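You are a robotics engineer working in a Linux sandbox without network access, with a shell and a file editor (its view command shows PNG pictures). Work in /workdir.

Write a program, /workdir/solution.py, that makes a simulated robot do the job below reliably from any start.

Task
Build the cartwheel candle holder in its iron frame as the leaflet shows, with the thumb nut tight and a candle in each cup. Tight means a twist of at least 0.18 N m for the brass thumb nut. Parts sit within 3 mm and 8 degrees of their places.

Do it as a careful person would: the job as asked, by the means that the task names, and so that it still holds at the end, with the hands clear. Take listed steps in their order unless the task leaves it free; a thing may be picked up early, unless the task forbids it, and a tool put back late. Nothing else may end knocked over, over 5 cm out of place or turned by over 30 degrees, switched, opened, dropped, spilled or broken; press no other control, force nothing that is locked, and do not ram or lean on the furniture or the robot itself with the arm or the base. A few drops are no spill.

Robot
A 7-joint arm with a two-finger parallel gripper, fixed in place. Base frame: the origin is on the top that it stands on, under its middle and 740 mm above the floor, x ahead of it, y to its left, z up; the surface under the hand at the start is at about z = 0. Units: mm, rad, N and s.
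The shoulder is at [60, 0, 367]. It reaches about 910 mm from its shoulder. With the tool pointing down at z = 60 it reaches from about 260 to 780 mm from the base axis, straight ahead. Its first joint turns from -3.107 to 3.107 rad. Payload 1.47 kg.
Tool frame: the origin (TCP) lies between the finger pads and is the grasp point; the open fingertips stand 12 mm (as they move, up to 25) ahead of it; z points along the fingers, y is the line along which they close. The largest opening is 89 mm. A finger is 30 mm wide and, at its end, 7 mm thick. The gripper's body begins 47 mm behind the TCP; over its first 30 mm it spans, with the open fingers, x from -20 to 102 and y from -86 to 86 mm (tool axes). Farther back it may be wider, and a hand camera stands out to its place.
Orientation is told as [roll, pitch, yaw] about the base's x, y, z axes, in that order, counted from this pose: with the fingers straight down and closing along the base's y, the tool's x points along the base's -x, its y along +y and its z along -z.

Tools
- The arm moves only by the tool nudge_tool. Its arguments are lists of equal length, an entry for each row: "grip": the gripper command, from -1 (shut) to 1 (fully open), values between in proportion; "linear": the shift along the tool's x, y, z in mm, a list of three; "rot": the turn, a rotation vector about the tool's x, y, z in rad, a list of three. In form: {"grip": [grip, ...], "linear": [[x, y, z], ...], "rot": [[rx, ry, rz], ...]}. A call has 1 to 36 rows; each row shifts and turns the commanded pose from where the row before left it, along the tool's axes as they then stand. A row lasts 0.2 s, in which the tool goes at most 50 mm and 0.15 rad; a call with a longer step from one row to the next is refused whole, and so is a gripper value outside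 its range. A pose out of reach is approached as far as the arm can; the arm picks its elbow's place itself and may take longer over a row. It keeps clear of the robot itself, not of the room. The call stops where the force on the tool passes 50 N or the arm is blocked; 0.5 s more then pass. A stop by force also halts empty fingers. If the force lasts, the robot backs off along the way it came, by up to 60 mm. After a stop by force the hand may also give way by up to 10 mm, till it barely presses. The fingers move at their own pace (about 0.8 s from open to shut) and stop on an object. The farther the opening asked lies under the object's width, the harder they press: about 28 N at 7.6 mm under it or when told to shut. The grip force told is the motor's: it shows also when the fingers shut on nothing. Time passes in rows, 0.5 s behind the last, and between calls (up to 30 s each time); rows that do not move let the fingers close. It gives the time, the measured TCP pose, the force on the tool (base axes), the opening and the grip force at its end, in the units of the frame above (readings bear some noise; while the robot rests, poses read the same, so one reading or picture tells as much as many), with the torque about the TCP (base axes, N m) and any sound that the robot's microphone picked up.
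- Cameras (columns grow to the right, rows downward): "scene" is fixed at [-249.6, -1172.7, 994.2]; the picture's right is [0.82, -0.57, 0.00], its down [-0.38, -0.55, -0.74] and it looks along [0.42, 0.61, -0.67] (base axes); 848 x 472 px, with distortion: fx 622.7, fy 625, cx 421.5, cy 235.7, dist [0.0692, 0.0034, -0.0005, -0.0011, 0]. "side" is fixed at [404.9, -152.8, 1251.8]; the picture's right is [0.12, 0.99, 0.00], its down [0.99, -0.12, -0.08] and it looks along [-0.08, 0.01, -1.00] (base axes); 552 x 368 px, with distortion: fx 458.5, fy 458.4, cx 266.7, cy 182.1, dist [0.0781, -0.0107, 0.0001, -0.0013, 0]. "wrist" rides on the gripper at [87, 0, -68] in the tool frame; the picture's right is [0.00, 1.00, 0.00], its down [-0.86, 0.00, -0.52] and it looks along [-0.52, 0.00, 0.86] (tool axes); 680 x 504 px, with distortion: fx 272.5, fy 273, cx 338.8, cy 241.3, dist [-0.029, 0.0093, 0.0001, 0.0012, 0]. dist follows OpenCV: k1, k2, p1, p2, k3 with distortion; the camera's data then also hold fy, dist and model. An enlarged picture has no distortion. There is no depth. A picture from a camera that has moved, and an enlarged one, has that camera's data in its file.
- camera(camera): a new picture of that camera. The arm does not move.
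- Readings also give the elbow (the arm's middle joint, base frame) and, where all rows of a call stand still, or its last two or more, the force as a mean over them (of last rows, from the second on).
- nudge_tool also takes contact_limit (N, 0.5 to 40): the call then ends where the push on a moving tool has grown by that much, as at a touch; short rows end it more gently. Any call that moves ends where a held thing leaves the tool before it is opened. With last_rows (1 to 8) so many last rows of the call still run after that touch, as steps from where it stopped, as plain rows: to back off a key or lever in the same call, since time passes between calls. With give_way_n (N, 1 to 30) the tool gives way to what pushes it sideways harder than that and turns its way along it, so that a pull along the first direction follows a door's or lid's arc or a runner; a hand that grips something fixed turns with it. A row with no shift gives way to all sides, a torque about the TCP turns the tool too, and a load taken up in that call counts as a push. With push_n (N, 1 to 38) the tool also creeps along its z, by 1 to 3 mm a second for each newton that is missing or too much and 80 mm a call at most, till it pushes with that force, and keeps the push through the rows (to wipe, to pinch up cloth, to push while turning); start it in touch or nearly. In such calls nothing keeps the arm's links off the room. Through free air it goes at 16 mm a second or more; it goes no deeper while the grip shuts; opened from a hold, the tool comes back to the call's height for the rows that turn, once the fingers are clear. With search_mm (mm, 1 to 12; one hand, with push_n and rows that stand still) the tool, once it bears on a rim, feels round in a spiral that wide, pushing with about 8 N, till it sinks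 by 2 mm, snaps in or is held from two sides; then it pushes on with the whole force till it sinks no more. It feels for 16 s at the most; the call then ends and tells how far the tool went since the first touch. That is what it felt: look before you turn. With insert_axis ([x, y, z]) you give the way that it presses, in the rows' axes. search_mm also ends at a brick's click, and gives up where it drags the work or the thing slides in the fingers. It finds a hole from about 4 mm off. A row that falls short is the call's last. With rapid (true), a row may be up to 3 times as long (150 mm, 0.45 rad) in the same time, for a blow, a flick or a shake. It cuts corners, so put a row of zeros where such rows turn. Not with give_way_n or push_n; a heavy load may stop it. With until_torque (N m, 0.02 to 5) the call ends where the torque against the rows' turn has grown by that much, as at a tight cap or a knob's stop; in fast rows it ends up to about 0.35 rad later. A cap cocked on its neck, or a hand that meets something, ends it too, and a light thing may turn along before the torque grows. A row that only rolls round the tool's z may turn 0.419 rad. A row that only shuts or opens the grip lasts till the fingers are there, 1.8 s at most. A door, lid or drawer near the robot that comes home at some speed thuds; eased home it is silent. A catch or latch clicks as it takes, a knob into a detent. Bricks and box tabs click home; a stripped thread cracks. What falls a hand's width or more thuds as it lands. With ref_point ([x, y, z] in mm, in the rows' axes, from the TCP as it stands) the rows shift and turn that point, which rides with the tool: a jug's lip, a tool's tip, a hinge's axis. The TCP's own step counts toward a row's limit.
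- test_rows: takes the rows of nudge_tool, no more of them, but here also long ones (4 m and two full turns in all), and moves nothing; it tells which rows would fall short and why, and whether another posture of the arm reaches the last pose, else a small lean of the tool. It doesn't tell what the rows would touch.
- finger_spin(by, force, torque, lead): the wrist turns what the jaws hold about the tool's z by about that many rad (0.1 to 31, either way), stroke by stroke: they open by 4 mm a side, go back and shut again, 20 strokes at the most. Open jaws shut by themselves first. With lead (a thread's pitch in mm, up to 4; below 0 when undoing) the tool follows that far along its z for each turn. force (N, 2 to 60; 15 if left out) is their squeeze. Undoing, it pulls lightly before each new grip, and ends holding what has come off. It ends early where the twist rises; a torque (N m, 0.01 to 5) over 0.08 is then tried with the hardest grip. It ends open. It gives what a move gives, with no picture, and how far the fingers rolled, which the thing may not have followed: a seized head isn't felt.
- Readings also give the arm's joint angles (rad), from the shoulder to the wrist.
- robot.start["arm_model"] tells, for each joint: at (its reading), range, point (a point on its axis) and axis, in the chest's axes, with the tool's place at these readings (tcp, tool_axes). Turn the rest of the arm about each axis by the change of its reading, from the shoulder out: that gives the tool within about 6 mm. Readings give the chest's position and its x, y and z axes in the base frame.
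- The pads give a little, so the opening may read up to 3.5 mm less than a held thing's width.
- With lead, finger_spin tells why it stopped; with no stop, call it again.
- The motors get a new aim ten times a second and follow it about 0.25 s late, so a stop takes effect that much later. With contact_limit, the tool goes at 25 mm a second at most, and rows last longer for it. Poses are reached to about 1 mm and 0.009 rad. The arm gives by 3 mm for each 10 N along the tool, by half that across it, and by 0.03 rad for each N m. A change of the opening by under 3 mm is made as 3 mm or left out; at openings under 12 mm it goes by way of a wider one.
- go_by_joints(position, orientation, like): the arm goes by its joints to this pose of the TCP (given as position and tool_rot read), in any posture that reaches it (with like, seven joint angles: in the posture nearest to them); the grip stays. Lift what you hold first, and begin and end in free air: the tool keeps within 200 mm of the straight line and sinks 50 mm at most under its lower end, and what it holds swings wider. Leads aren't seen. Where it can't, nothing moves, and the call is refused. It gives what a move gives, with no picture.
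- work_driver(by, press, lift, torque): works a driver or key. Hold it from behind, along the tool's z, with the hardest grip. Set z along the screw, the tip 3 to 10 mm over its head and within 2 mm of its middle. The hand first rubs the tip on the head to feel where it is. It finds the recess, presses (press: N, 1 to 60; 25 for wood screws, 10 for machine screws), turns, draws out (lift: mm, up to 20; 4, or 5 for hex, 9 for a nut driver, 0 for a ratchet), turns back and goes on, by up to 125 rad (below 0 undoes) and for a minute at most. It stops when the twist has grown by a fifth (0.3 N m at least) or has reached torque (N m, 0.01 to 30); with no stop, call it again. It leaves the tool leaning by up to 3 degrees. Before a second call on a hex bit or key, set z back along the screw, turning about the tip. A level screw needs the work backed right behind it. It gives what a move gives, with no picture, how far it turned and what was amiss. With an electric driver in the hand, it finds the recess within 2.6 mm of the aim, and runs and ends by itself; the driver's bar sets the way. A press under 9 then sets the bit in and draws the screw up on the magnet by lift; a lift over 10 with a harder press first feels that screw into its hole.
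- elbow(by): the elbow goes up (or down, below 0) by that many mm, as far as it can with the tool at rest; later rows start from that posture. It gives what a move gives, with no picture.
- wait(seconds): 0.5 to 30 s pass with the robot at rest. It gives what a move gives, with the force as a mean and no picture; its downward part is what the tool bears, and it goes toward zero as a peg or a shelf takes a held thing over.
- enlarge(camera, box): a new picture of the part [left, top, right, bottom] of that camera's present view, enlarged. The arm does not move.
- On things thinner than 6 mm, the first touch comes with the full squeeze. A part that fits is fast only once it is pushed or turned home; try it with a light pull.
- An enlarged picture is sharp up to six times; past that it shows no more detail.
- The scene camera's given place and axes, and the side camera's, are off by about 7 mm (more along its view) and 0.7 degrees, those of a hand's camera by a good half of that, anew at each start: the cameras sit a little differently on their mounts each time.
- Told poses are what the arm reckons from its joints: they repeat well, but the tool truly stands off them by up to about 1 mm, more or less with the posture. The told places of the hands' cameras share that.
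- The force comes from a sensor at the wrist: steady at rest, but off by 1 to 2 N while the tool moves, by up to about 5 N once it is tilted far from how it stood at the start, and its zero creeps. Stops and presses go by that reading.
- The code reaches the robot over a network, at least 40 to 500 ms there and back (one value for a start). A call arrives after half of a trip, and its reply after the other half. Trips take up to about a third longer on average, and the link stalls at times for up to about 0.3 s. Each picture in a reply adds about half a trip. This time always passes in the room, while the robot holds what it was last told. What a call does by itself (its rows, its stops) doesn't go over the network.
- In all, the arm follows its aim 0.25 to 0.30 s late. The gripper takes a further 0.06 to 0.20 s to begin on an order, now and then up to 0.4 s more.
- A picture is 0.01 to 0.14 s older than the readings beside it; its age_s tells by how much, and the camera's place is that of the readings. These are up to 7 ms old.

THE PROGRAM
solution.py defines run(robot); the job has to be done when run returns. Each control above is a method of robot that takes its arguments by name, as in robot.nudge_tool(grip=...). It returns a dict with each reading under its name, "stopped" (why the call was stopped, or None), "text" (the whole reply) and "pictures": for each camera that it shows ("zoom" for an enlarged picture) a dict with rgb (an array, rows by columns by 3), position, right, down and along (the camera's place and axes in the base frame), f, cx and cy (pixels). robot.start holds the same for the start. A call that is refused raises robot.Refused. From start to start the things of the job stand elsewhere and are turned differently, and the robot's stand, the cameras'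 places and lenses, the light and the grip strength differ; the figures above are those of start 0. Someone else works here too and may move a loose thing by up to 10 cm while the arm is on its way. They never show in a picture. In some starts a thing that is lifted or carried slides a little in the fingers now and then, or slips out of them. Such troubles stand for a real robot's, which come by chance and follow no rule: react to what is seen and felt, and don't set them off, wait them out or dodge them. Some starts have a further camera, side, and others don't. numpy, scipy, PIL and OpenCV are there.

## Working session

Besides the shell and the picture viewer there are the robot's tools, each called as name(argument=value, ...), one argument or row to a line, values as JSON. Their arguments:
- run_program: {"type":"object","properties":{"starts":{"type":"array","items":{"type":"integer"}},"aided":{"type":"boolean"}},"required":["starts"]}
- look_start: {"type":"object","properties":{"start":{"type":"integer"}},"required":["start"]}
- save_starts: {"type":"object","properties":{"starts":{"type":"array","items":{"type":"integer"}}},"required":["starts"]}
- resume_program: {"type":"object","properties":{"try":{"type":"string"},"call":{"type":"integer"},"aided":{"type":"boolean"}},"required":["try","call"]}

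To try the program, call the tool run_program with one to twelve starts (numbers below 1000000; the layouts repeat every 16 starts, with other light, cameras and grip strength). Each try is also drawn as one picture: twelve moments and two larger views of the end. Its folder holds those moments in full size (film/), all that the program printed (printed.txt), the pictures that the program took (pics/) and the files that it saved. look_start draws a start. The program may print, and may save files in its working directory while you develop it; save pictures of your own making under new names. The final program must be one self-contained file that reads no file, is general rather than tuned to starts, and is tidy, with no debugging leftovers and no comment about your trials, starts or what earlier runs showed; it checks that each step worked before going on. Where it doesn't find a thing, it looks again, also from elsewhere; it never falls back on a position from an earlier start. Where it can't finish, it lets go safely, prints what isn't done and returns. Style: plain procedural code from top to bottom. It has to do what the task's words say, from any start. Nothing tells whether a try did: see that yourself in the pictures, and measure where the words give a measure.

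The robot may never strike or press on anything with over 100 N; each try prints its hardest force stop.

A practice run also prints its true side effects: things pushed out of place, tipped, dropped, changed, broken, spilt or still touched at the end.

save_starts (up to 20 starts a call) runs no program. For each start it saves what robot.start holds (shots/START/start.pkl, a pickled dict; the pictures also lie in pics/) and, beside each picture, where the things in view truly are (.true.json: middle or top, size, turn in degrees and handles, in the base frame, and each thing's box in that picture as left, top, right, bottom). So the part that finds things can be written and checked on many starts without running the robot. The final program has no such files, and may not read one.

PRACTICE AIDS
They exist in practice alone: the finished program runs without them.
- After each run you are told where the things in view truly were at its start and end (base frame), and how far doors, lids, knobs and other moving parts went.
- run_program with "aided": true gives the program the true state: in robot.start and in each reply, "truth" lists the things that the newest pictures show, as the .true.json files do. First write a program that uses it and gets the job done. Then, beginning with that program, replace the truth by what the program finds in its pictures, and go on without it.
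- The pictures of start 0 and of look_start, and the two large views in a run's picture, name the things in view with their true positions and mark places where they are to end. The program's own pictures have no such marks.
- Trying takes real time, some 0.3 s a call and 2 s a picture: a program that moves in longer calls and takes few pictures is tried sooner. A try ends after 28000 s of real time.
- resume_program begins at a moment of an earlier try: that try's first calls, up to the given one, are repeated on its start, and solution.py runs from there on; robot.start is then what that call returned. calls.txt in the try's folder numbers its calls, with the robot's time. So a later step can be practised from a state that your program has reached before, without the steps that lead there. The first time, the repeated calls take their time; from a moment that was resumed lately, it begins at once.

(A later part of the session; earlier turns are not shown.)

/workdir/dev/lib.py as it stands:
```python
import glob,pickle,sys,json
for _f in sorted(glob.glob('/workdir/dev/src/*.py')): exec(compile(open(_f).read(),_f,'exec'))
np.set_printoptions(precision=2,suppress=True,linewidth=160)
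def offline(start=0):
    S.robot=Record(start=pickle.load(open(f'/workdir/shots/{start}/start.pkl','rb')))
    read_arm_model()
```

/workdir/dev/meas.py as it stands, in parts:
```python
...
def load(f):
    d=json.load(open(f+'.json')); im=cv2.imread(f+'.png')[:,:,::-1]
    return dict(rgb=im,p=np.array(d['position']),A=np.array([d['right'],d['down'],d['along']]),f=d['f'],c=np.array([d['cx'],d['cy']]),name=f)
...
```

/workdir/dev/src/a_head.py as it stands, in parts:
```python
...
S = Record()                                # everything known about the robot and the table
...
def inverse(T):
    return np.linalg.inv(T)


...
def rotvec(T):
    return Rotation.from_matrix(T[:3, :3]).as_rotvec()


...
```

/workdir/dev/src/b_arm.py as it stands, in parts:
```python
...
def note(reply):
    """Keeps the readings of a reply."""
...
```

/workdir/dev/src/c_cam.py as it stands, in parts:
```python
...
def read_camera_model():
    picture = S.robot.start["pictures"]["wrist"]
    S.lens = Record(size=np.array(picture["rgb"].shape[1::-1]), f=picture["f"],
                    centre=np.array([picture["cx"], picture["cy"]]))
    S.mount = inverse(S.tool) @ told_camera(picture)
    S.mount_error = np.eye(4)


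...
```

run_program(
  starts=[17,18,19,20,22,23,24,25,26,28,30,31],
  aided=true,
)

```text
start 17: the program ran to its end; ended at 47 s after 30 calls; force stops 0; side effects: none; picture: runs/009_start17/film.png
truly, at the start (base frame, mm): iron wheel frame middle [274.0, -201.0, 32.0], turned -1.0 degrees; curved rim piece middle [299.0, 5.0, 13.0], turned 92.0 degrees; brass candle cup middle [20.0, -236.0, 18.0], turned -173.0 degrees; beeswax candle middle [380.0, -435.0, 56.0], turned -90.0 degrees; curved rim piece middle [250.0, 81.0, 13.0], turned 90.0 degrees; brass candle cup middle [452.0, -458.0, 18.0], turned 150.0 degrees; beeswax candle middle [380.0, -515.0, 56.0], turned -90.0 degrees; curved rim piece middle [243.0, 194.0, 13.0], turned 104.0 degrees; brass candle cup middle [227.0, -661.0, 18.0], turned 50.0 degrees; beeswax candle middle [380.0, -595.0, 56.0], turned -90.0 degrees; slotted wheel hub middle [465.0, 229.0, 13.0], turned -34.0 degrees; wheel spoke middle [-11.0, -332.0, 8.0], turned 168.0 degrees; wheel spoke middle [375.0, -378.0, 8.0], turned 7.0 degrees; wheel spoke middle [367.0, -732.0, 8.0], turned 101.0 degrees; wheel spoke middle [141.0, -442.0, 8.0], turned 3.0 degrees; wheel spoke middle [246.0, -440.0, 8.0], turned 102.0 degrees
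truly, at the end (base frame, mm): iron wheel frame middle [274.0, -201.0, 32.0], turned -1.0 degrees; curved rim piece middle [299.0, 5.0, 13.0], turned 92.0 degrees; brass candle cup middle [20.0, -236.0, 18.0], turned -173.0 degrees; beeswax candle middle [380.0, -435.0, 56.0], turned -90.0 degrees; curved rim piece middle [250.0, 81.0, 13.0], turned 90.0 degrees; brass candle cup middle [452.0, -458.0, 18.0], turned 150.0 degrees; beeswax candle middle [380.0, -515.0, 56.0], turned -90.0 degrees; curved rim piece middle [243.0, 194.0, 13.0], turned 104.0 degrees; brass candle cup middle [227.0, -661.0, 18.0], turned 50.0 degrees; beeswax candle middle [380.0, -595.0, 56.0], turned -90.0 degrees; slotted wheel hub middle [465.0, 229.0, 13.0], turned -34.0 degrees; wheel spoke middle [-11.0, -332.0, 8.0], turned 168.0 degrees; wheel spoke middle [375.0, -378.0, 8.0], turned 7.0 degrees; wheel spoke middle [367.0, -732.0, 8.0], turned 101.0 degrees; wheel spoke middle [141.0, -442.0, 8.0], turned 3.0 degrees; wheel spoke middle [246.0, -440.0, 8.0], turned 102.0 degrees
[ 391.7 -366.8  506.3] [391.6, -366.8, 506.3] [-0.004, 0.26, -2.271]
[ 273.9 -186.6  285.1] [273.9, -186.7, 285.1] [-0.002, 0.059, 1.588]
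['stopped', 'text', '0.98 times; it has an f, cx and cy of its own', 'truth', 'pictures']

start 18: the program ran to its end; ended at 37 s after 30 calls; force stops 0; side effects: none; picture: runs/009_start18/film.png
truly, at the start (base frame, mm): iron wheel frame middle [310.0, -200.0, 32.0], turned 0.0 degrees; curved rim piece middle [300.0, 13.0, 13.0], turned 90.0 degrees; brass candle cup middle [305.0, -392.0, 18.0], turned 148.0 degrees; beeswax candle middle [430.0, -435.0, 56.0], turned -90.0 degrees; curved rim piece middle [300.0, 81.0, 13.0], turned 90.0 degrees; brass candle cup middle [537.0, -491.0, 18.0], turned -142.0 degrees; beeswax candle middle [430.0, -515.0, 56.0], turned -90.0 degrees; curved rim piece middle [300.0, 149.0, 13.0], turned 90.0 degrees; brass candle cup middle [316.0, -577.0, 17.0], turned 96.0 degrees; beeswax candle middle [430.0, -595.0, 56.0], turned -90.0 degrees; slotted wheel hub middle [170.0, 324.0, 13.0], turned -109.0 degrees; wheel spoke middle [68.0, -261.0, 8.0], turned 12.0 degrees; wheel spoke middle [219.0, -441.0, 8.0], turned 113.0 degrees; wheel spoke middle [222.0, -706.0, 8.0], turned 80.0 degrees; wheel spoke middle [154.0, -533.0, 8.0], turned -14.0 degrees; wheel spoke middle [58.0, -554.0, 8.0], turned -78.0 degrees
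truly, at the end (base frame, mm): iron wheel frame middle [310.0, -200.0, 32.0], turned 0.0 degrees; curved rim piece middle [300.0, 13.0, 13.0], turned 90.0 degrees; brass candle cup middle [305.0, -392.0, 18.0], turned 148.0 degrees; beeswax candle middle [430.0, -435.0, 56.0], turned -90.0 degrees; curved rim piece middle [300.0, 81.0, 13.0], turned 90.0 degrees; brass candle cup middle [537.0, -491.0, 18.0], turned -142.0 degrees; beeswax candle middle [430.0, -515.0, 56.0], turned -90.0 degrees; curved rim piece middle [300.0, 149.0, 13.0], turned 90.0 degrees; brass candle cup middle [316.0, -577.0, 17.0], turned 96.0 degrees; beeswax candle middle [430.0, -595.0, 56.0], turned -90.0 degrees; slotted wheel hub middle [170.0, 324.0, 13.0], turned -109.0 degrees; wheel spoke middle [68.0, -261.0, 8.0], turned 12.0 degrees; wheel spoke middle [219.0, -441.0, 8.0], turned 113.0 degrees; wheel spoke middle [222.0, -706.0, 8.0], turned 80.0 degrees; wheel spoke middle [154.0, -533.0, 8.0], turned -14.0 degrees; wheel spoke middle [58.0, -554.0, 8.0], turned -78.0 degrees
[ 390.5 -365.9  502.8] [390.6, -365.8, 502.8] [-0.004, 0.262, -2.274]
[ 309.6 -185.3  281.3] [309.5, -185.3, 281.2] [0.0, 0.061, 1.67]
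['stopped', 'text', '0.98 times; it has an f, cx and cy of its own', 'truth', 'pictures']

start 19: the program ran to its end; ended at 45 s after 30 calls; force stops 0; side effects: none; picture: runs/009_start19/film.png
truly, at the start (base frame, mm): iron wheel frame middle [318.0, -270.0, 32.0], turned 0.0 degrees; curved rim piece middle [266.0, -42.0, 13.0], turned 88.0 degrees; brass candle cup middle [621.0, -523.0, 18.0], turned -124.0 degrees; beeswax candle middle [430.0, -485.0, 56.0], turned -90.0 degrees; curved rim piece middle [300.0, 32.0, 13.0], turned 90.0 degrees; brass candle cup middle [317.0, -546.0, 17.0], turned 101.0 degrees; beeswax candle middle [430.0, -565.0, 56.0], turned -90.0 degrees; curved rim piece middle [300.0, 100.0, 13.0], turned 90.0 degrees; brass candle cup middle [612.0, -420.0, 18.0], turned 75.0 degrees; beeswax candle middle [430.0, -645.0, 56.0], turned -90.0 degrees; slotted wheel hub middle [114.0, 235.0, 13.0], turned -93.0 degrees; wheel spoke middle [95.0, -377.0, 8.0], turned 72.0 degrees; wheel spoke middle [199.0, -480.0, 8.0], turned -4.0 degrees; wheel spoke middle [134.0, -533.0, 8.0], turned -12.0 degrees; wheel spoke middle [214.0, -589.0, 8.0], turned -1.0 degrees; wheel spoke middle [198.0, -787.0, 8.0], turned -80.0 degrees
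truly, at the end (base frame, mm): iron wheel frame middle [318.0, -270.0, 32.0], turned 0.0 degrees; curved rim piece middle [266.0, -42.0, 13.0], turned 88.0 degrees; brass candle cup middle [621.0, -523.0, 18.0], turned -124.0 degrees; beeswax candle middle [430.0, -485.0, 56.0], turned -90.0 degrees; curved rim piece middle [300.0, 32.0, 13.0], turned 90.0 degrees; brass candle cup middle [317.0, -546.0, 17.0], turned 101.0 degrees; beeswax candle middle [430.0, -565.0, 56.0], turned -90.0 degrees; curved rim piece middle [300.0, 100.0, 13.0], turned 90.0 degrees; brass candle cup middle [612.0, -420.0, 18.0], turned 75.0 degrees; beeswax candle middle [430.0, -645.0, 56.0], turned -90.0 degrees; slotted wheel hub middle [114.0, 235.0, 13.0], turned -93.0 degrees; wheel spoke middle [95.0, -377.0, 8.0], turned 72.0 degrees; wheel spoke middle [199.0, -480.0, 8.0], turned -4.0 degrees; wheel spoke middle [134.0, -533.0, 8.0], turned -12.0 degrees; wheel spoke middle [214.0, -589.0, 8.0], turned -1.0 degrees; wheel spoke middle [198.0, -787.0, 8.0], turned -80.0 degrees
[ 394.1 -365.4  503. ] [393.1, -366.1, 503.0] [-0.002, 0.259, -2.269]
[ 317.4 -256.6  280.9] [317.5, -256.7, 281.0] [0.003, 0.059, 1.536]
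['stopped', 'text', '0.98 times; it has an f, cx and cy of its own', 'truth', 'pictures']

start 20: the program ran to its end; ended at 50 s after 30 calls; force stops 0; side effects: none; picture: runs/009_start20/film.png
truly, at the start (base frame, mm): iron wheel frame middle [344.0, -193.0, 32.0], turned 2.0 degrees; curved rim piece middle [300.0, 14.0, 13.0], turned 90.0 degrees; brass candle cup middle [46.0, -282.0, 18.0], turned -81.0 degrees; beeswax candle middle [425.0, -411.0, 56.0], turned -86.0 degrees; curved rim piece middle [300.0, 82.0, 13.0], turned 90.0 degrees; brass candle cup middle [168.0, -708.0, 18.0], turned 164.0 degrees; beeswax candle middle [431.0, -491.0, 56.0], turned -86.0 degrees; curved rim piece middle [296.0, 186.0, 13.0], turned 96.0 degrees; brass candle cup middle [536.0, -578.0, 18.0], turned 115.0 degrees; beeswax candle middle [436.0, -571.0, 56.0], turned -86.0 degrees; slotted wheel hub middle [283.0, 365.0, 13.0], turned -169.0 degrees; wheel spoke middle [81.0, -414.0, 8.0], turned -120.0 degrees; wheel spoke middle [468.0, -711.0, 8.0], turned 143.0 degrees; wheel spoke middle [218.0, -433.0, 8.0], turned 27.0 degrees; wheel spoke middle [230.0, -538.0, 8.0], turned 0.0 degrees; wheel spoke middle [164.0, -502.0, 8.0], turned -175.0 degrees
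truly, at the end (base frame, mm): iron wheel frame middle [344.0, -193.0, 32.0], turned 2.0 degrees; curved rim piece middle [300.0, 14.0, 13.0], turned 90.0 degrees; brass candle cup middle [46.0, -282.0, 18.0], turned -81.0 degrees; beeswax candle middle [425.0, -411.0, 56.0], turned -86.0 degrees; curved rim piece middle [300.0, 82.0, 13.0], turned 90.0 degrees; brass candle cup middle [168.0, -708.0, 18.0], turned 164.0 degrees; beeswax candle middle [431.0, -491.0, 56.0], turned -86.0 degrees; curved rim piece middle [296.0, 186.0, 13.0], turned 96.0 degrees; brass candle cup middle [536.0, -578.0, 18.0], turned 115.0 degrees; beeswax candle middle [436.0, -571.0, 56.0], turned -86.0 degrees; slotted wheel hub middle [283.0, 365.0, 13.0], turned -169.0 degrees; wheel spoke middle [81.0, -414.0, 8.0], turned -120.0 degrees; wheel spoke middle [468.0, -711.0, 8.0], turned 143.0 degrees; wheel spoke middle [218.0, -433.0, 8.0], turned 27.0 degrees; wheel spoke middle [230.0, -538.0, 8.0], turned 0.0 degrees; wheel spoke middle [164.0, -502.0, 8.0], turned -175.0 degrees
[ 391.7 -364.4  502.6] [390.7, -365.1, 502.7] [-0.002, 0.263, -2.27]
[ 342.7 -177.9  280.9] [342.6, -177.9, 280.9] [0.0, 0.061, 1.749]
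['stopped', 'text', '0.98 times; it has an f, cx and cy of its own', 'truth', 'pictures']

start 22: the program ran to its end; ended at 32 s after 30 calls; force stops 0; side effects: none; picture: runs/009_start22/film.png
truly, at the start (base frame, mm): iron wheel frame middle [293.0, 166.0, 32.0], turned 44.0 degrees; curved rim piece middle [132.0, 292.0, 13.0], turned 135.0 degrees; brass candle cup middle [776.0, -21.0, 18.0], turned 139.0 degrees; beeswax candle middle [541.0, 67.0, 56.0], turned -45.0 degrees; curved rim piece middle [84.0, 340.0, 13.0], turned 135.0 degrees; brass candle cup middle [608.0, 120.0, 18.0], turned 90.0 degrees; beeswax candle middle [598.0, 11.0, 56.0], turned -45.0 degrees; curved rim piece middle [36.0, 388.0, 13.0], turned 135.0 degrees; brass candle cup middle [675.0, -252.0, 18.0], turned -74.0 degrees; beeswax candle middle [654.0, -46.0, 56.0], turned -45.0 degrees; slotted wheel hub middle [-221.0, 424.0, 13.0], turned -174.0 degrees; wheel spoke middle [325.0, -214.0, 8.0], turned -90.0 degrees; wheel spoke middle [375.0, -54.0, 8.0], turned -145.0 degrees; wheel spoke middle [426.0, -141.0, 8.0], turned 52.0 degrees; wheel spoke middle [524.0, -101.0, 8.0], turned 134.0 degrees; wheel spoke middle [389.0, -340.0, 8.0], turned 168.0 degrees
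truly, at the end (base frame, mm): iron wheel frame middle [293.0, 166.0, 32.0], turned 44.0 degrees; curved rim piece middle [132.0, 292.0, 13.0], turned 135.0 degrees; brass candle cup middle [776.0, -21.0, 18.0], turned 139.0 degrees; beeswax candle middle [541.0, 67.0, 56.0], turned -45.0 degrees; curved rim piece middle [84.0, 340.0, 13.0], turned 135.0 degrees; brass candle cup middle [608.0, 120.0, 18.0], turned 90.0 degrees; beeswax candle middle [598.0, 11.0, 56.0], turned -45.0 degrees; curved rim piece middle [36.0, 388.0, 13.0], turned 135.0 degrees; brass candle cup middle [675.0, -252.0, 18.0], turned -74.0 degrees; beeswax candle middle [654.0, -46.0, 56.0], turned -45.0 degrees; slotted wheel hub middle [-221.0, 424.0, 13.0], turned -174.0 degrees; wheel spoke middle [325.0, -214.0, 8.0], turned -90.0 degrees; wheel spoke middle [375.0, -54.0, 8.0], turned -145.0 degrees; wheel spoke middle [426.0, -141.0, 8.0], turned 52.0 degrees; wheel spoke middle [524.0, -101.0, 8.0], turned 134.0 degrees; wheel spoke middle [389.0, -340.0, 8.0], turned 168.0 degrees
[ 392.7 -365.4  502.4] [392.9, -366.0, 502.7] [-0.004, 0.265, -2.269]
[278.3 168.7 281. ] [278.3, 168.8, 281.0] [0.004, 0.065, 2.967]
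['stopped', 'text', '0.98 times; it has an f, cx and cy of its own', 'truth', 'pictures']

start 23: the program ran to its end; ended at 35 s after 30 calls; force stops 0; side effects: none; picture: runs/009_start23/film.png
truly, at the start (base frame, mm): iron wheel frame middle [329.0, -210.0, 32.0], turned 4.0 degrees; curved rim piece middle [300.0, 14.0, 13.0], turned 90.0 degrees; brass candle cup middle [316.0, -455.0, 17.0], turned 82.0 degrees; beeswax candle middle [430.0, -435.0, 56.0], turned -90.0 degrees; curved rim piece middle [325.0, 106.0, 13.0], turned 97.0 degrees; brass candle cup middle [504.0, -438.0, 18.0], turned 5.0 degrees; beeswax candle middle [430.0, -515.0, 56.0], turned -90.0 degrees; curved rim piece middle [537.0, 307.0, 13.0], turned -13.0 degrees; brass candle cup middle [457.0, -664.0, 18.0], turned 149.0 degrees; beeswax candle middle [430.0, -595.0, 56.0], turned -90.0 degrees; slotted wheel hub middle [216.0, 413.0, 13.0], turned -6.0 degrees; wheel spoke middle [129.0, -541.0, 8.0], turned 78.0 degrees; wheel spoke middle [81.0, -241.0, 8.0], turned 136.0 degrees; wheel spoke middle [235.0, -447.0, 8.0], turned 122.0 degrees; wheel spoke middle [221.0, -566.0, 8.0], turned 4.0 degrees; wheel spoke middle [166.0, -740.0, 8.0], turned 51.0 degrees
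truly, at the end (base frame, mm): iron wheel frame middle [329.0, -210.0, 32.0], turned 4.0 degrees; curved rim piece middle [300.0, 14.0, 13.0], turned 90.0 degrees; brass candle cup middle [316.0, -455.0, 17.0], turned 82.0 degrees; beeswax candle middle [430.0, -435.0, 56.0], turned -90.0 degrees; curved rim piece middle [325.0, 106.0, 13.0], turned 97.0 degrees; brass candle cup middle [504.0, -438.0, 18.0], turned 5.0 degrees; beeswax candle middle [430.0, -515.0, 56.0], turned -90.0 degrees; curved rim piece middle [537.0, 307.0, 13.0], turned -13.0 degrees; brass candle cup middle [457.0, -664.0, 18.0], turned 149.0 degrees; beeswax candle middle [430.0, -595.0, 56.0], turned -90.0 degrees; slotted wheel hub middle [216.0, 413.0, 13.0], turned -6.0 degrees; wheel spoke middle [129.0, -541.0, 8.0], turned 78.0 degrees; wheel spoke middle [81.0, -241.0, 8.0], turned 136.0 degrees; wheel spoke middle [235.0, -447.0, 8.0], turned 122.0 degrees; wheel spoke middle [221.0, -566.0, 8.0], turned 4.0 degrees; wheel spoke middle [166.0, -740.0, 8.0], turned 51.0 degrees
[ 392.4 -365.9  503. ] [391.8, -366.9, 502.3] [0.005, 0.264, -2.267]
[ 327.3 -195.1  280.9] [327.2, -195.3, 280.8] [0.002, 0.061, 1.681]
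['stopped', 'text', '0.98 times; it has an f, cx and cy of its own', 'truth', 'pictures']

start 24: the program ran to its end; ended at 33 s after 30 calls; force stops 0; side effects: none; picture: runs/009_start24/film.png
truly, at the start (base frame, mm): iron wheel frame middle [290.0, 148.0, 32.0], turned 45.0 degrees; curved rim piece middle [133.0, 282.0, 13.0], turned 136.0 degrees; brass candle cup middle [388.0, -26.0, 18.0], turned -12.0 degrees; beeswax candle middle [511.0, 80.0, 56.0], turned -43.0 degrees; curved rim piece middle [84.0, 340.0, 13.0], turned 135.0 degrees; brass candle cup middle [521.0, -26.0, 28.0], turned -43.0 degrees; beeswax candle middle [569.0, 25.0, 56.0], turned -43.0 degrees; curved rim piece middle [21.0, 416.0, 13.0], turned 132.0 degrees; brass candle cup middle [289.0, -116.0, 18.0], turned -41.0 degrees; beeswax candle middle [628.0, -30.0, 56.0], turned -43.0 degrees; slotted wheel hub middle [-5.0, 667.0, 13.0], turned 123.0 degrees; wheel spoke middle [550.0, -299.0, 8.0], turned -169.0 degrees; wheel spoke middle [402.0, -140.0, 8.0], turned 80.0 degrees; wheel spoke middle [621.0, -204.0, 8.0], turned -100.0 degrees; wheel spoke middle [645.0, 172.0, 8.0], turned -15.0 degrees; wheel spoke middle [378.0, -280.0, 8.0], turned -176.0 degrees
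truly, at the end (base frame, mm): iron wheel frame middle [290.0, 148.0, 32.0], turned 45.0 degrees; curved rim piece middle [133.0, 282.0, 13.0], turned 136.0 degrees; brass candle cup middle [388.0, -26.0, 18.0], turned -12.0 degrees; beeswax candle middle [511.0, 80.0, 56.0], turned -43.0 degrees; curved rim piece middle [84.0, 340.0, 13.0], turned 135.0 degrees; brass candle cup middle [521.0, -26.0, 28.0], turned -43.0 degrees; beeswax candle middle [569.0, 25.0, 56.0], turned -43.0 degrees; curved rim piece middle [21.0, 416.0, 13.0], turned 132.0 degrees; brass candle cup middle [289.0, -116.0, 18.0], turned -41.0 degrees; beeswax candle middle [628.0, -30.0, 56.0], turned -43.0 degrees; slotted wheel hub middle [-5.0, 667.0, 13.0], turned 123.0 degrees; wheel spoke middle [550.0, -299.0, 8.0], turned -169.0 degrees; wheel spoke middle [402.0, -140.0, 8.0], turned 80.0 degrees; wheel spoke middle [621.0, -204.0, 8.0], turned -100.0 degrees; wheel spoke middle [645.0, 172.0, 8.0], turned -15.0 degrees; wheel spoke middle [378.0, -280.0, 8.0], turned -176.0 degrees
[ 393.2 -365.6  503.3] [393.0, -366.5, 503.3] [0.002, 0.26, -2.271]
[274.7 151.  281.6] [274.8, 150.9, 281.6] [0.002, 0.058, 2.913]
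['stopped', 'text', '0.98 times; it has an f, cx and cy of its own', 'truth', 'pictures']

start 25: the program ran to its end; ended at 38 s after 30 calls; force stops 0; side effects: none; picture: runs/009_start25/film.png
truly, at the start (base frame, mm): iron wheel frame middle [343.0, -233.0, 32.0], turned 1.0 degrees; curved rim piece middle [255.0, -6.0, 13.0], turned 89.0 degrees; brass candle cup middle [275.0, -618.0, 18.0], turned 142.0 degrees; beeswax candle middle [430.0, -435.0, 56.0], turned -90.0 degrees; curved rim piece middle [300.0, 82.0, 13.0], turned 90.0 degrees; brass candle cup middle [103.0, -552.0, 18.0], turned 177.0 degrees; beeswax candle middle [430.0, -515.0, 56.0], turned -90.0 degrees; curved rim piece middle [303.0, 161.0, 13.0], turned 92.0 degrees; brass candle cup middle [416.0, -743.0, 18.0], turned 58.0 degrees; beeswax candle middle [430.0, -595.0, 56.0], turned -90.0 degrees; slotted wheel hub middle [489.0, 282.0, 13.0], turned 98.0 degrees; wheel spoke middle [238.0, -404.0, 8.0], turned -1.0 degrees; wheel spoke middle [254.0, -469.0, 8.0], turned 0.0 degrees; wheel spoke middle [91.0, -346.0, 8.0], turned 129.0 degrees; wheel spoke middle [512.0, -521.0, 8.0], turned 78.0 degrees; wheel spoke middle [178.0, -714.0, 8.0], turned 149.0 degrees
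truly, at the end (base frame, mm): iron wheel frame middle [343.0, -233.0, 32.0], turned 1.0 degrees; curved rim piece middle [255.0, -6.0, 13.0], turned 89.0 degrees; brass candle cup middle [275.0, -618.0, 18.0], turned 142.0 degrees; beeswax candle middle [430.0, -435.0, 56.0], turned -90.0 degrees; curved rim piece middle [300.0, 82.0, 13.0], turned 90.0 degrees; brass candle cup middle [103.0, -552.0, 18.0], turned 177.0 degrees; beeswax candle middle [430.0, -515.0, 56.0], turned -90.0 degrees; curved rim piece middle [303.0, 161.0, 13.0], turned 92.0 degrees; brass candle cup middle [416.0, -743.0, 18.0], turned 58.0 degrees; beeswax candle middle [430.0, -595.0, 56.0], turned -90.0 degrees; slotted wheel hub middle [489.0, 282.0, 13.0], turned 98.0 degrees; wheel spoke middle [238.0, -404.0, 8.0], turned -1.0 degrees; wheel spoke middle [254.0, -469.0, 8.0], turned 0.0 degrees; wheel spoke middle [91.0, -346.0, 8.0], turned 129.0 degrees; wheel spoke middle [512.0, -521.0, 8.0], turned 78.0 degrees; wheel spoke middle [178.0, -714.0, 8.0], turned 149.0 degrees
[ 393.1 -366.5  502.8] [393.2, -366.4, 502.8] [-0.005, 0.262, -2.271]
[ 340.9 -219.3  280.8] [340.9, -219.3, 280.8] [0.0, 0.063, 1.653]
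['stopped', 'text', '0.98 times; it has an f, cx and cy of its own', 'truth', 'pictures']

start 26: the program ran to its end; ended at 36 s after 30 calls; force stops 0; side effects: none; picture: runs/009_start26/film.png
truly, at the start (base frame, mm): iron wheel frame middle [283.0, 126.0, 32.0], turned 39.0 degrees; curved rim piece middle [132.0, 292.0, 13.0], turned 135.0 degrees; brass candle cup middle [738.0, 123.0, 18.0], turned 100.0 degrees; beeswax candle middle [541.0, 67.0, 56.0], turned -45.0 degrees; curved rim piece middle [84.0, 340.0, 13.0], turned 135.0 degrees; brass candle cup middle [794.0, -2.0, 18.0], turned 41.0 degrees; beeswax candle middle [598.0, 11.0, 56.0], turned -45.0 degrees; curved rim piece middle [36.0, 388.0, 13.0], turned 135.0 degrees; brass candle cup middle [605.0, -95.0, 28.0], turned -45.0 degrees; beeswax candle middle [654.0, -46.0, 56.0], turned -45.0 degrees; slotted wheel hub middle [-200.0, 408.0, 13.0], turned 92.0 degrees; wheel spoke middle [449.0, -110.0, 8.0], turned 35.0 degrees; wheel spoke middle [648.0, -231.0, 8.0], turned -89.0 degrees; wheel spoke middle [402.0, -40.0, 8.0], turned -127.0 degrees; wheel spoke middle [284.0, -181.0, 8.0], turned -40.0 degrees; wheel spoke middle [525.0, -155.0, 8.0], turned 169.0 degrees
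truly, at the end (base frame, mm): iron wheel frame middle [283.0, 126.0, 32.0], turned 39.0 degrees; curved rim piece middle [132.0, 292.0, 13.0], turned 135.0 degrees; brass candle cup middle [738.0, 123.0, 18.0], turned 100.0 degrees; beeswax candle middle [541.0, 67.0, 56.0], turned -45.0 degrees; curved rim piece middle [84.0, 340.0, 13.0], turned 135.0 degrees; brass candle cup middle [794.0, -2.0, 18.0], turned 41.0 degrees; beeswax candle middle [598.0, 11.0, 56.0], turned -45.0 degrees; curved rim piece middle [36.0, 388.0, 13.0], turned 135.0 degrees; brass candle cup middle [605.0, -95.0, 28.0], turned -45.0 degrees; beeswax candle middle [654.0, -46.0, 56.0], turned -45.0 degrees; slotted wheel hub middle [-200.0, 408.0, 13.0], turned 92.0 degrees; wheel spoke middle [449.0, -110.0, 8.0], turned 35.0 degrees; wheel spoke middle [648.0, -231.0, 8.0], turned -89.0 degrees; wheel spoke middle [402.0, -40.0, 8.0], turned -127.0 degrees; wheel spoke middle [284.0, -181.0, 8.0], turned -40.0 degrees; wheel spoke middle [525.0, -155.0, 8.0], turned 169.0 degrees
[ 393.4 -364.7  502.7] [392.2, -365.0, 502.5] [0.003, 0.262, -2.269]
[269.2 131.3 280.5] [269.2, 131.3, 280.5] [0.004, 0.063, 2.861]
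['stopped', 'text', '0.98 times; it has an f, cx and cy of its own', 'truth', 'pictures']

start 28: the program ran to its end; ended at 38 s after 30 calls; force stops 0; side effects: none; picture: runs/009_start28/film.png
truly, at the start (base frame, mm): iron wheel frame middle [345.0, -191.0, 32.0], turned 2.0 degrees; curved rim piece middle [264.0, 50.0, 13.0], turned 88.0 degrees; brass candle cup middle [382.0, -417.0, 28.0], turned -101.0 degrees; beeswax candle middle [451.0, -430.0, 56.0], turned -101.0 degrees; curved rim piece middle [631.0, 161.0, 13.0], turned -178.0 degrees; brass candle cup middle [11.0, -411.0, 18.0], turned 109.0 degrees; beeswax candle middle [436.0, -508.0, 56.0], turned -101.0 degrees; curved rim piece middle [300.0, 150.0, 13.0], turned 90.0 degrees; brass candle cup middle [318.0, -615.0, 17.0], turned 131.0 degrees; beeswax candle middle [421.0, -587.0, 56.0], turned -101.0 degrees; slotted wheel hub middle [217.0, 334.0, 13.0], turned 129.0 degrees; wheel spoke middle [224.0, -396.0, 8.0], turned 5.0 degrees; wheel spoke middle [215.0, -455.0, 8.0], turned 10.0 degrees; wheel spoke middle [75.0, -218.0, 8.0], turned -117.0 degrees; wheel spoke middle [215.0, -566.0, 8.0], turned 4.0 degrees; wheel spoke middle [319.0, -694.0, 8.0], turned -164.0 degrees
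truly, at the end (base frame, mm): iron wheel frame middle [345.0, -191.0, 32.0], turned 2.0 degrees; curved rim piece middle [264.0, 50.0, 13.0], turned 88.0 degrees; brass candle cup middle [382.0, -417.0, 28.0], turned -101.0 degrees; beeswax candle middle [451.0, -430.0, 56.0], turned -101.0 degrees; curved rim piece middle [631.0, 161.0, 13.0], turned -178.0 degrees; brass candle cup middle [11.0, -411.0, 18.0], turned 109.0 degrees; beeswax candle middle [436.0, -508.0, 56.0], turned -101.0 degrees; curved rim piece middle [300.0, 150.0, 13.0], turned 90.0 degrees; brass candle cup middle [318.0, -615.0, 17.0], turned 131.0 degrees; beeswax candle middle [421.0, -587.0, 56.0], turned -101.0 degrees; slotted wheel hub middle [217.0, 334.0, 13.0], turned 129.0 degrees; wheel spoke middle [224.0, -396.0, 8.0], turned 5.0 degrees; wheel spoke middle [215.0, -455.0, 8.0], turned 10.0 degrees; wheel spoke middle [75.0, -218.0, 8.0], turned -117.0 degrees; wheel spoke middle [215.0, -566.0, 8.0], turned 4.0 degrees; wheel spoke middle [319.0, -694.0, 8.0], turned -164.0 degrees
[ 393.5 -366.   502.5] [392.5, -366.7, 502.3] [-0.003, 0.264, -2.271]
[ 341.  -177.2  280.6] [341.0, -177.2, 280.6] [-0.004, 0.061, 1.752]
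['stopped', 'text', '0.98 times; it has an f, cx and cy of its own', 'truth', 'pictures']

start 30: the program ran to its end; ended at 37 s after 30 calls; force stops 0; side effects: none; picture: runs/009_start30/film.png
truly, at the start (base frame, mm): iron wheel frame middle [288.0, -220.0, 32.0], turned -2.0 degrees; curved rim piece middle [316.0, -6.0, 13.0], turned 93.0 degrees; brass candle cup middle [80.0, -464.0, 18.0], turned 154.0 degrees; beeswax candle middle [424.0, -454.0, 56.0], turned -89.0 degrees; curved rim piece middle [300.0, 81.0, 13.0], turned 90.0 degrees; brass candle cup middle [312.0, -511.0, 17.0], turned -80.0 degrees; beeswax candle middle [426.0, -534.0, 56.0], turned -89.0 degrees; curved rim piece middle [341.0, 184.0, 13.0], turned -87.0 degrees; brass candle cup middle [583.0, -604.0, 18.0], turned 5.0 degrees; beeswax candle middle [428.0, -614.0, 56.0], turned -89.0 degrees; slotted wheel hub middle [510.0, 291.0, 13.0], turned 178.0 degrees; wheel spoke middle [230.0, -405.0, 8.0], turned 0.0 degrees; wheel spoke middle [216.0, -452.0, 8.0], turned 6.0 degrees; wheel spoke middle [153.0, -541.0, 8.0], turned 80.0 degrees; wheel spoke middle [152.0, -630.0, 8.0], turned -178.0 degrees; wheel spoke middle [442.0, -723.0, 8.0], turned -177.0 degrees
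truly, at the end (base frame, mm): iron wheel frame middle [288.0, -220.0, 32.0], turned -2.0 degrees; curved rim piece middle [316.0, -6.0, 13.0], turned 93.0 degrees; brass candle cup middle [80.0, -464.0, 18.0], turned 154.0 degrees; beeswax candle middle [424.0, -454.0, 56.0], turned -89.0 degrees; curved rim piece middle [300.0, 81.0, 13.0], turned 90.0 degrees; brass candle cup middle [312.0, -511.0, 17.0], turned -80.0 degrees; beeswax candle middle [426.0, -534.0, 56.0], turned -89.0 degrees; curved rim piece middle [341.0, 184.0, 13.0], turned -87.0 degrees; brass candle cup middle [583.0, -604.0, 18.0], turned 5.0 degrees; beeswax candle middle [428.0, -614.0, 56.0], turned -89.0 degrees; slotted wheel hub middle [510.0, 291.0, 13.0], turned 178.0 degrees; wheel spoke middle [230.0, -405.0, 8.0], turned 0.0 degrees; wheel spoke middle [216.0, -452.0, 8.0], turned 6.0 degrees; wheel spoke middle [153.0, -541.0, 8.0], turned 80.0 degrees; wheel spoke middle [152.0, -630.0, 8.0], turned -178.0 degrees; wheel spoke middle [442.0, -723.0, 8.0], turned -177.0 degrees
[ 391.6 -365.9  502.3] [391.6, -365.9, 502.3] [-0.001, 0.26, -2.271]
[ 288.  -205.5  280.8] [288.3, -205.5, 280.7] [0.002, 0.063, 1.572]
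['stopped', 'text', '0.98 times; it has an f, cx and cy of its own', 'truth', 'pictures']

start 31: the program ran to its end; ended at 35 s after 30 calls; force stops 0; side effects: none; picture: runs/009_start31/film.png
truly, at the start (base frame, mm): iron wheel frame middle [260.0, -200.0, 32.0], turned 0.0 degrees; curved rim piece middle [287.0, 3.0, 13.0], turned 89.0 degrees; brass candle cup middle [221.0, -599.0, 18.0], turned 132.0 degrees; beeswax candle middle [380.0, -435.0, 56.0], turned -90.0 degrees; curved rim piece middle [250.0, 81.0, 13.0], turned 90.0 degrees; brass candle cup middle [276.0, -781.0, 18.0], turned -121.0 degrees; beeswax candle middle [380.0, -515.0, 56.0], turned -90.0 degrees; curved rim piece middle [250.0, 149.0, 13.0], turned 90.0 degrees; brass candle cup middle [516.0, -494.0, 18.0], turned 112.0 degrees; beeswax candle middle [380.0, -595.0, 56.0], turned -90.0 degrees; slotted wheel hub middle [448.0, 213.0, 13.0], turned 98.0 degrees; wheel spoke middle [192.0, -414.0, 8.0], turned 178.0 degrees; wheel spoke middle [56.0, -301.0, 8.0], turned 90.0 degrees; wheel spoke middle [207.0, -511.0, 8.0], turned 7.0 degrees; wheel spoke middle [-32.0, -419.0, 8.0], turned -119.0 degrees; wheel spoke middle [42.0, -586.0, 8.0], turned -175.0 degrees
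truly, at the end (base frame, mm): iron wheel frame middle [260.0, -200.0, 32.0], turned 0.0 degrees; curved rim piece middle [287.0, 3.0, 13.0], turned 89.0 degrees; brass candle cup middle [221.0, -599.0, 18.0], turned 132.0 degrees; beeswax candle middle [380.0, -435.0, 56.0], turned -90.0 degrees; curved rim piece middle [250.0, 81.0, 13.0], turned 90.0 degrees; brass candle cup middle [276.0, -781.0, 18.0], turned -121.0 degrees; beeswax candle middle [380.0, -515.0, 56.0], turned -90.0 degrees; curved rim piece middle [250.0, 149.0, 13.0], turned 90.0 degrees; brass candle cup middle [516.0, -494.0, 18.0], turned 112.0 degrees; beeswax candle middle [380.0, -595.0, 56.0], turned -90.0 degrees; slotted wheel hub middle [448.0, 213.0, 13.0], turned 98.0 degrees; wheel spoke middle [192.0, -414.0, 8.0], turned 178.0 degrees; wheel spoke middle [56.0, -301.0, 8.0], turned 90.0 degrees; wheel spoke middle [207.0, -511.0, 8.0], turned 7.0 degrees; wheel spoke middle [-32.0, -419.0, 8.0], turned -119.0 degrees; wheel spoke middle [42.0, -586.0, 8.0], turned -175.0 degrees
[ 393.2 -364.5  502.6] [392.4, -365.3, 502.4] [-0.002, 0.262, -2.273]
[ 260.2 -185.8  280.5] [260.1, -185.8, 280.5] [0.002, 0.058, 1.557]
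['stopped', 'text', '0.98 times; it has an f, cx and cy of its own', 'truth', 'pictures']
```

```bash
ls /workdir/runs
```

```text
002_start0
003_start0
004_start0
005_start0
007_start0
008_start13
009_start17
009_start18
009_start19
009_start20
009_start22
009_start23
009_start24
009_start25
009_start26
009_start28
009_start30
009_start31
```

```bash
cd /workdir && cat > tmp/t1.py <<'E'
exec(open('/workdir/dev/lib.py').read())
M=np.eye(4); a=np.arcsin(.5184); M[:3,:3]=np.array([[0,1,0],[-np.cos(a),0,-np.sin(a)],[-np.sin(a),0,np.cos(a)]]).T; M[:3,3]=87,0,-68
for f in sorted(glob.glob('runs/00[89]*/views.pkl')):
    V=pickle.load(open(f,'rb'))
    d=np.array([np.r_[(v['told']-v['tool']@M)[:3,3],(inverse(v['tool'])@v['told'])[:3,3],1000*rotvec(v['told']@inverse(v['tool']@M)),1000*rotvec(inverse(v['tool']@M)@v['told'])] for v in V])
    print(f[9:16],d.mean(0),d.std(0)[:6])
for s in range(0,16,3):
    offline(s); note(S.robot.start); read_camera_model(); print(S.mount[:3,3],1000*rotvec(inverse(M)@S.mount))
E
python3 tmp/t1.py; cat runs/009_start17/pics/000_wrist.json; head -5 runs/009_start17/calls.txt
```

```text
start13 [ -0.81   0.75  -1.29  86.67  -0.22 -66.73   0.76   0.33  -1.26   1.36  -0.38   1.19] [0.35 0.33 0.24 0.8  0.83 0.26]
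start17 [ -1.17  -0.76  -4.9   84.04  -0.5  -63.58   1.91  -0.01  -0.1    2.6    0.44   0.22] [1.53 1.3  0.27 0.95 0.77 0.23]
start18 [ -0.49   0.59  -1.07  86.56  -0.25 -66.99   1.16  -0.04  -0.2    2.32  -0.09   0.18] [0.47 0.32 0.23 0.55 0.67 0.27]
start19 [  0.99  -1.01  -1.23  85.8    0.33 -67.03  -0.25   2.35   0.68   2.87  -0.95  -0.99] [0.67 0.63 0.15 1.03 0.87 0.31]
start20 [  0.05   0.87  -1.22  86.54  -0.03 -66.84   1.1   -0.57  -1.38   2.37  -0.01   1.45] [0.55 0.55 0.21 0.78 0.81 0.26]
start22 [ -0.89  -0.07  -1.18  86.45  -0.22 -66.9    0.96  -0.11  -1.55   1.91  -0.49   1.45] [0.33 0.29 0.24 0.61 0.64 0.33]
start23 [ -0.8   -0.79  -1.17  86.14  -0.27 -67.    -1.38   0.53  -1.27   0.76  -0.76   1.06] [0.34 0.32 0.2  0.8  0.62 0.19]
start24 [ -0.9   -0.65  -1.15  86.29  -0.28 -66.98  -0.01   2.32   0.01   1.56  -0.54  -0.2 ] [0.35 0.29 0.28 0.84 0.63 0.34]
start25 [  0.4   -0.87  -1.15  86.03   0.11 -67.05   0.5    0.64  -0.3    2.22  -0.41   0.2 ] [0.5  0.34 0.37 0.59 0.65 0.33]
start26 [ -0.02   0.72  -1.08  86.61  -0.06 -66.98  -0.68   0.23  -2.02   1.01  -0.42   1.99] [0.4  0.4  0.29 0.46 0.77 0.32]
start28 [ -0.08  -1.4   -1.17  86.04  -0.22 -67.04   1.97   0.82  -0.63   2.74   0.01   0.62] [0.41 0.26 0.29 0.83 0.98 0.33]
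start30 [ -0.22   0.65  -0.97  86.53  -0.13 -67.09   0.16  -0.68   1.32   1.48   0.91  -1.08] [0.47 0.38 0.17 0.45 0.71 0.17]
start31 [  0.76   0.02  -0.97  86.45   0.22 -67.13  -0.47   1.6    0.51   1.48  -0.07  -0.56] [0.34 0.3  0.26 0.52 0.54 0.35]
[ 87.1   -0.48 -67.1 ] [ 0.11 -1.15  1.73]
[ 86.9   -0.73 -67.1 ] [ 0.48 -0.96  1.08]
[ 86.9   -0.97 -67.3 ] [1.64 1.26 0.62]
[ 87.6  -0.1 -67.1] [ 1.28  0.9  -1.69]
[ 85.5    0.67 -66.9 ] [ 1.51 -1.5   1.48]
[ 85.8  -1.1 -67. ] [ 2.23 -0.59 -1.78]
{"position": [407.2, -184.7, 325.9], "right": [-0.0007, 1.0, 0.0021], "down": [0.8543, -0.0006, 0.5196], "along": [0.5196, 0.0021, -0.8543], "f": 272.5, "cx": 338.8, "cy": 241.3, "fy": 273.0, "dist": [-0.029, 0.0093, 0.0001, 0.0012, 0], "model": "radial", "age_s": 0.026}1 1.8 s nudge_tool
2 7.9 s go_by_joints
3 8.2 s enlarge
4 10.0 s go_by_joints
5 10.3 s enlarge
```

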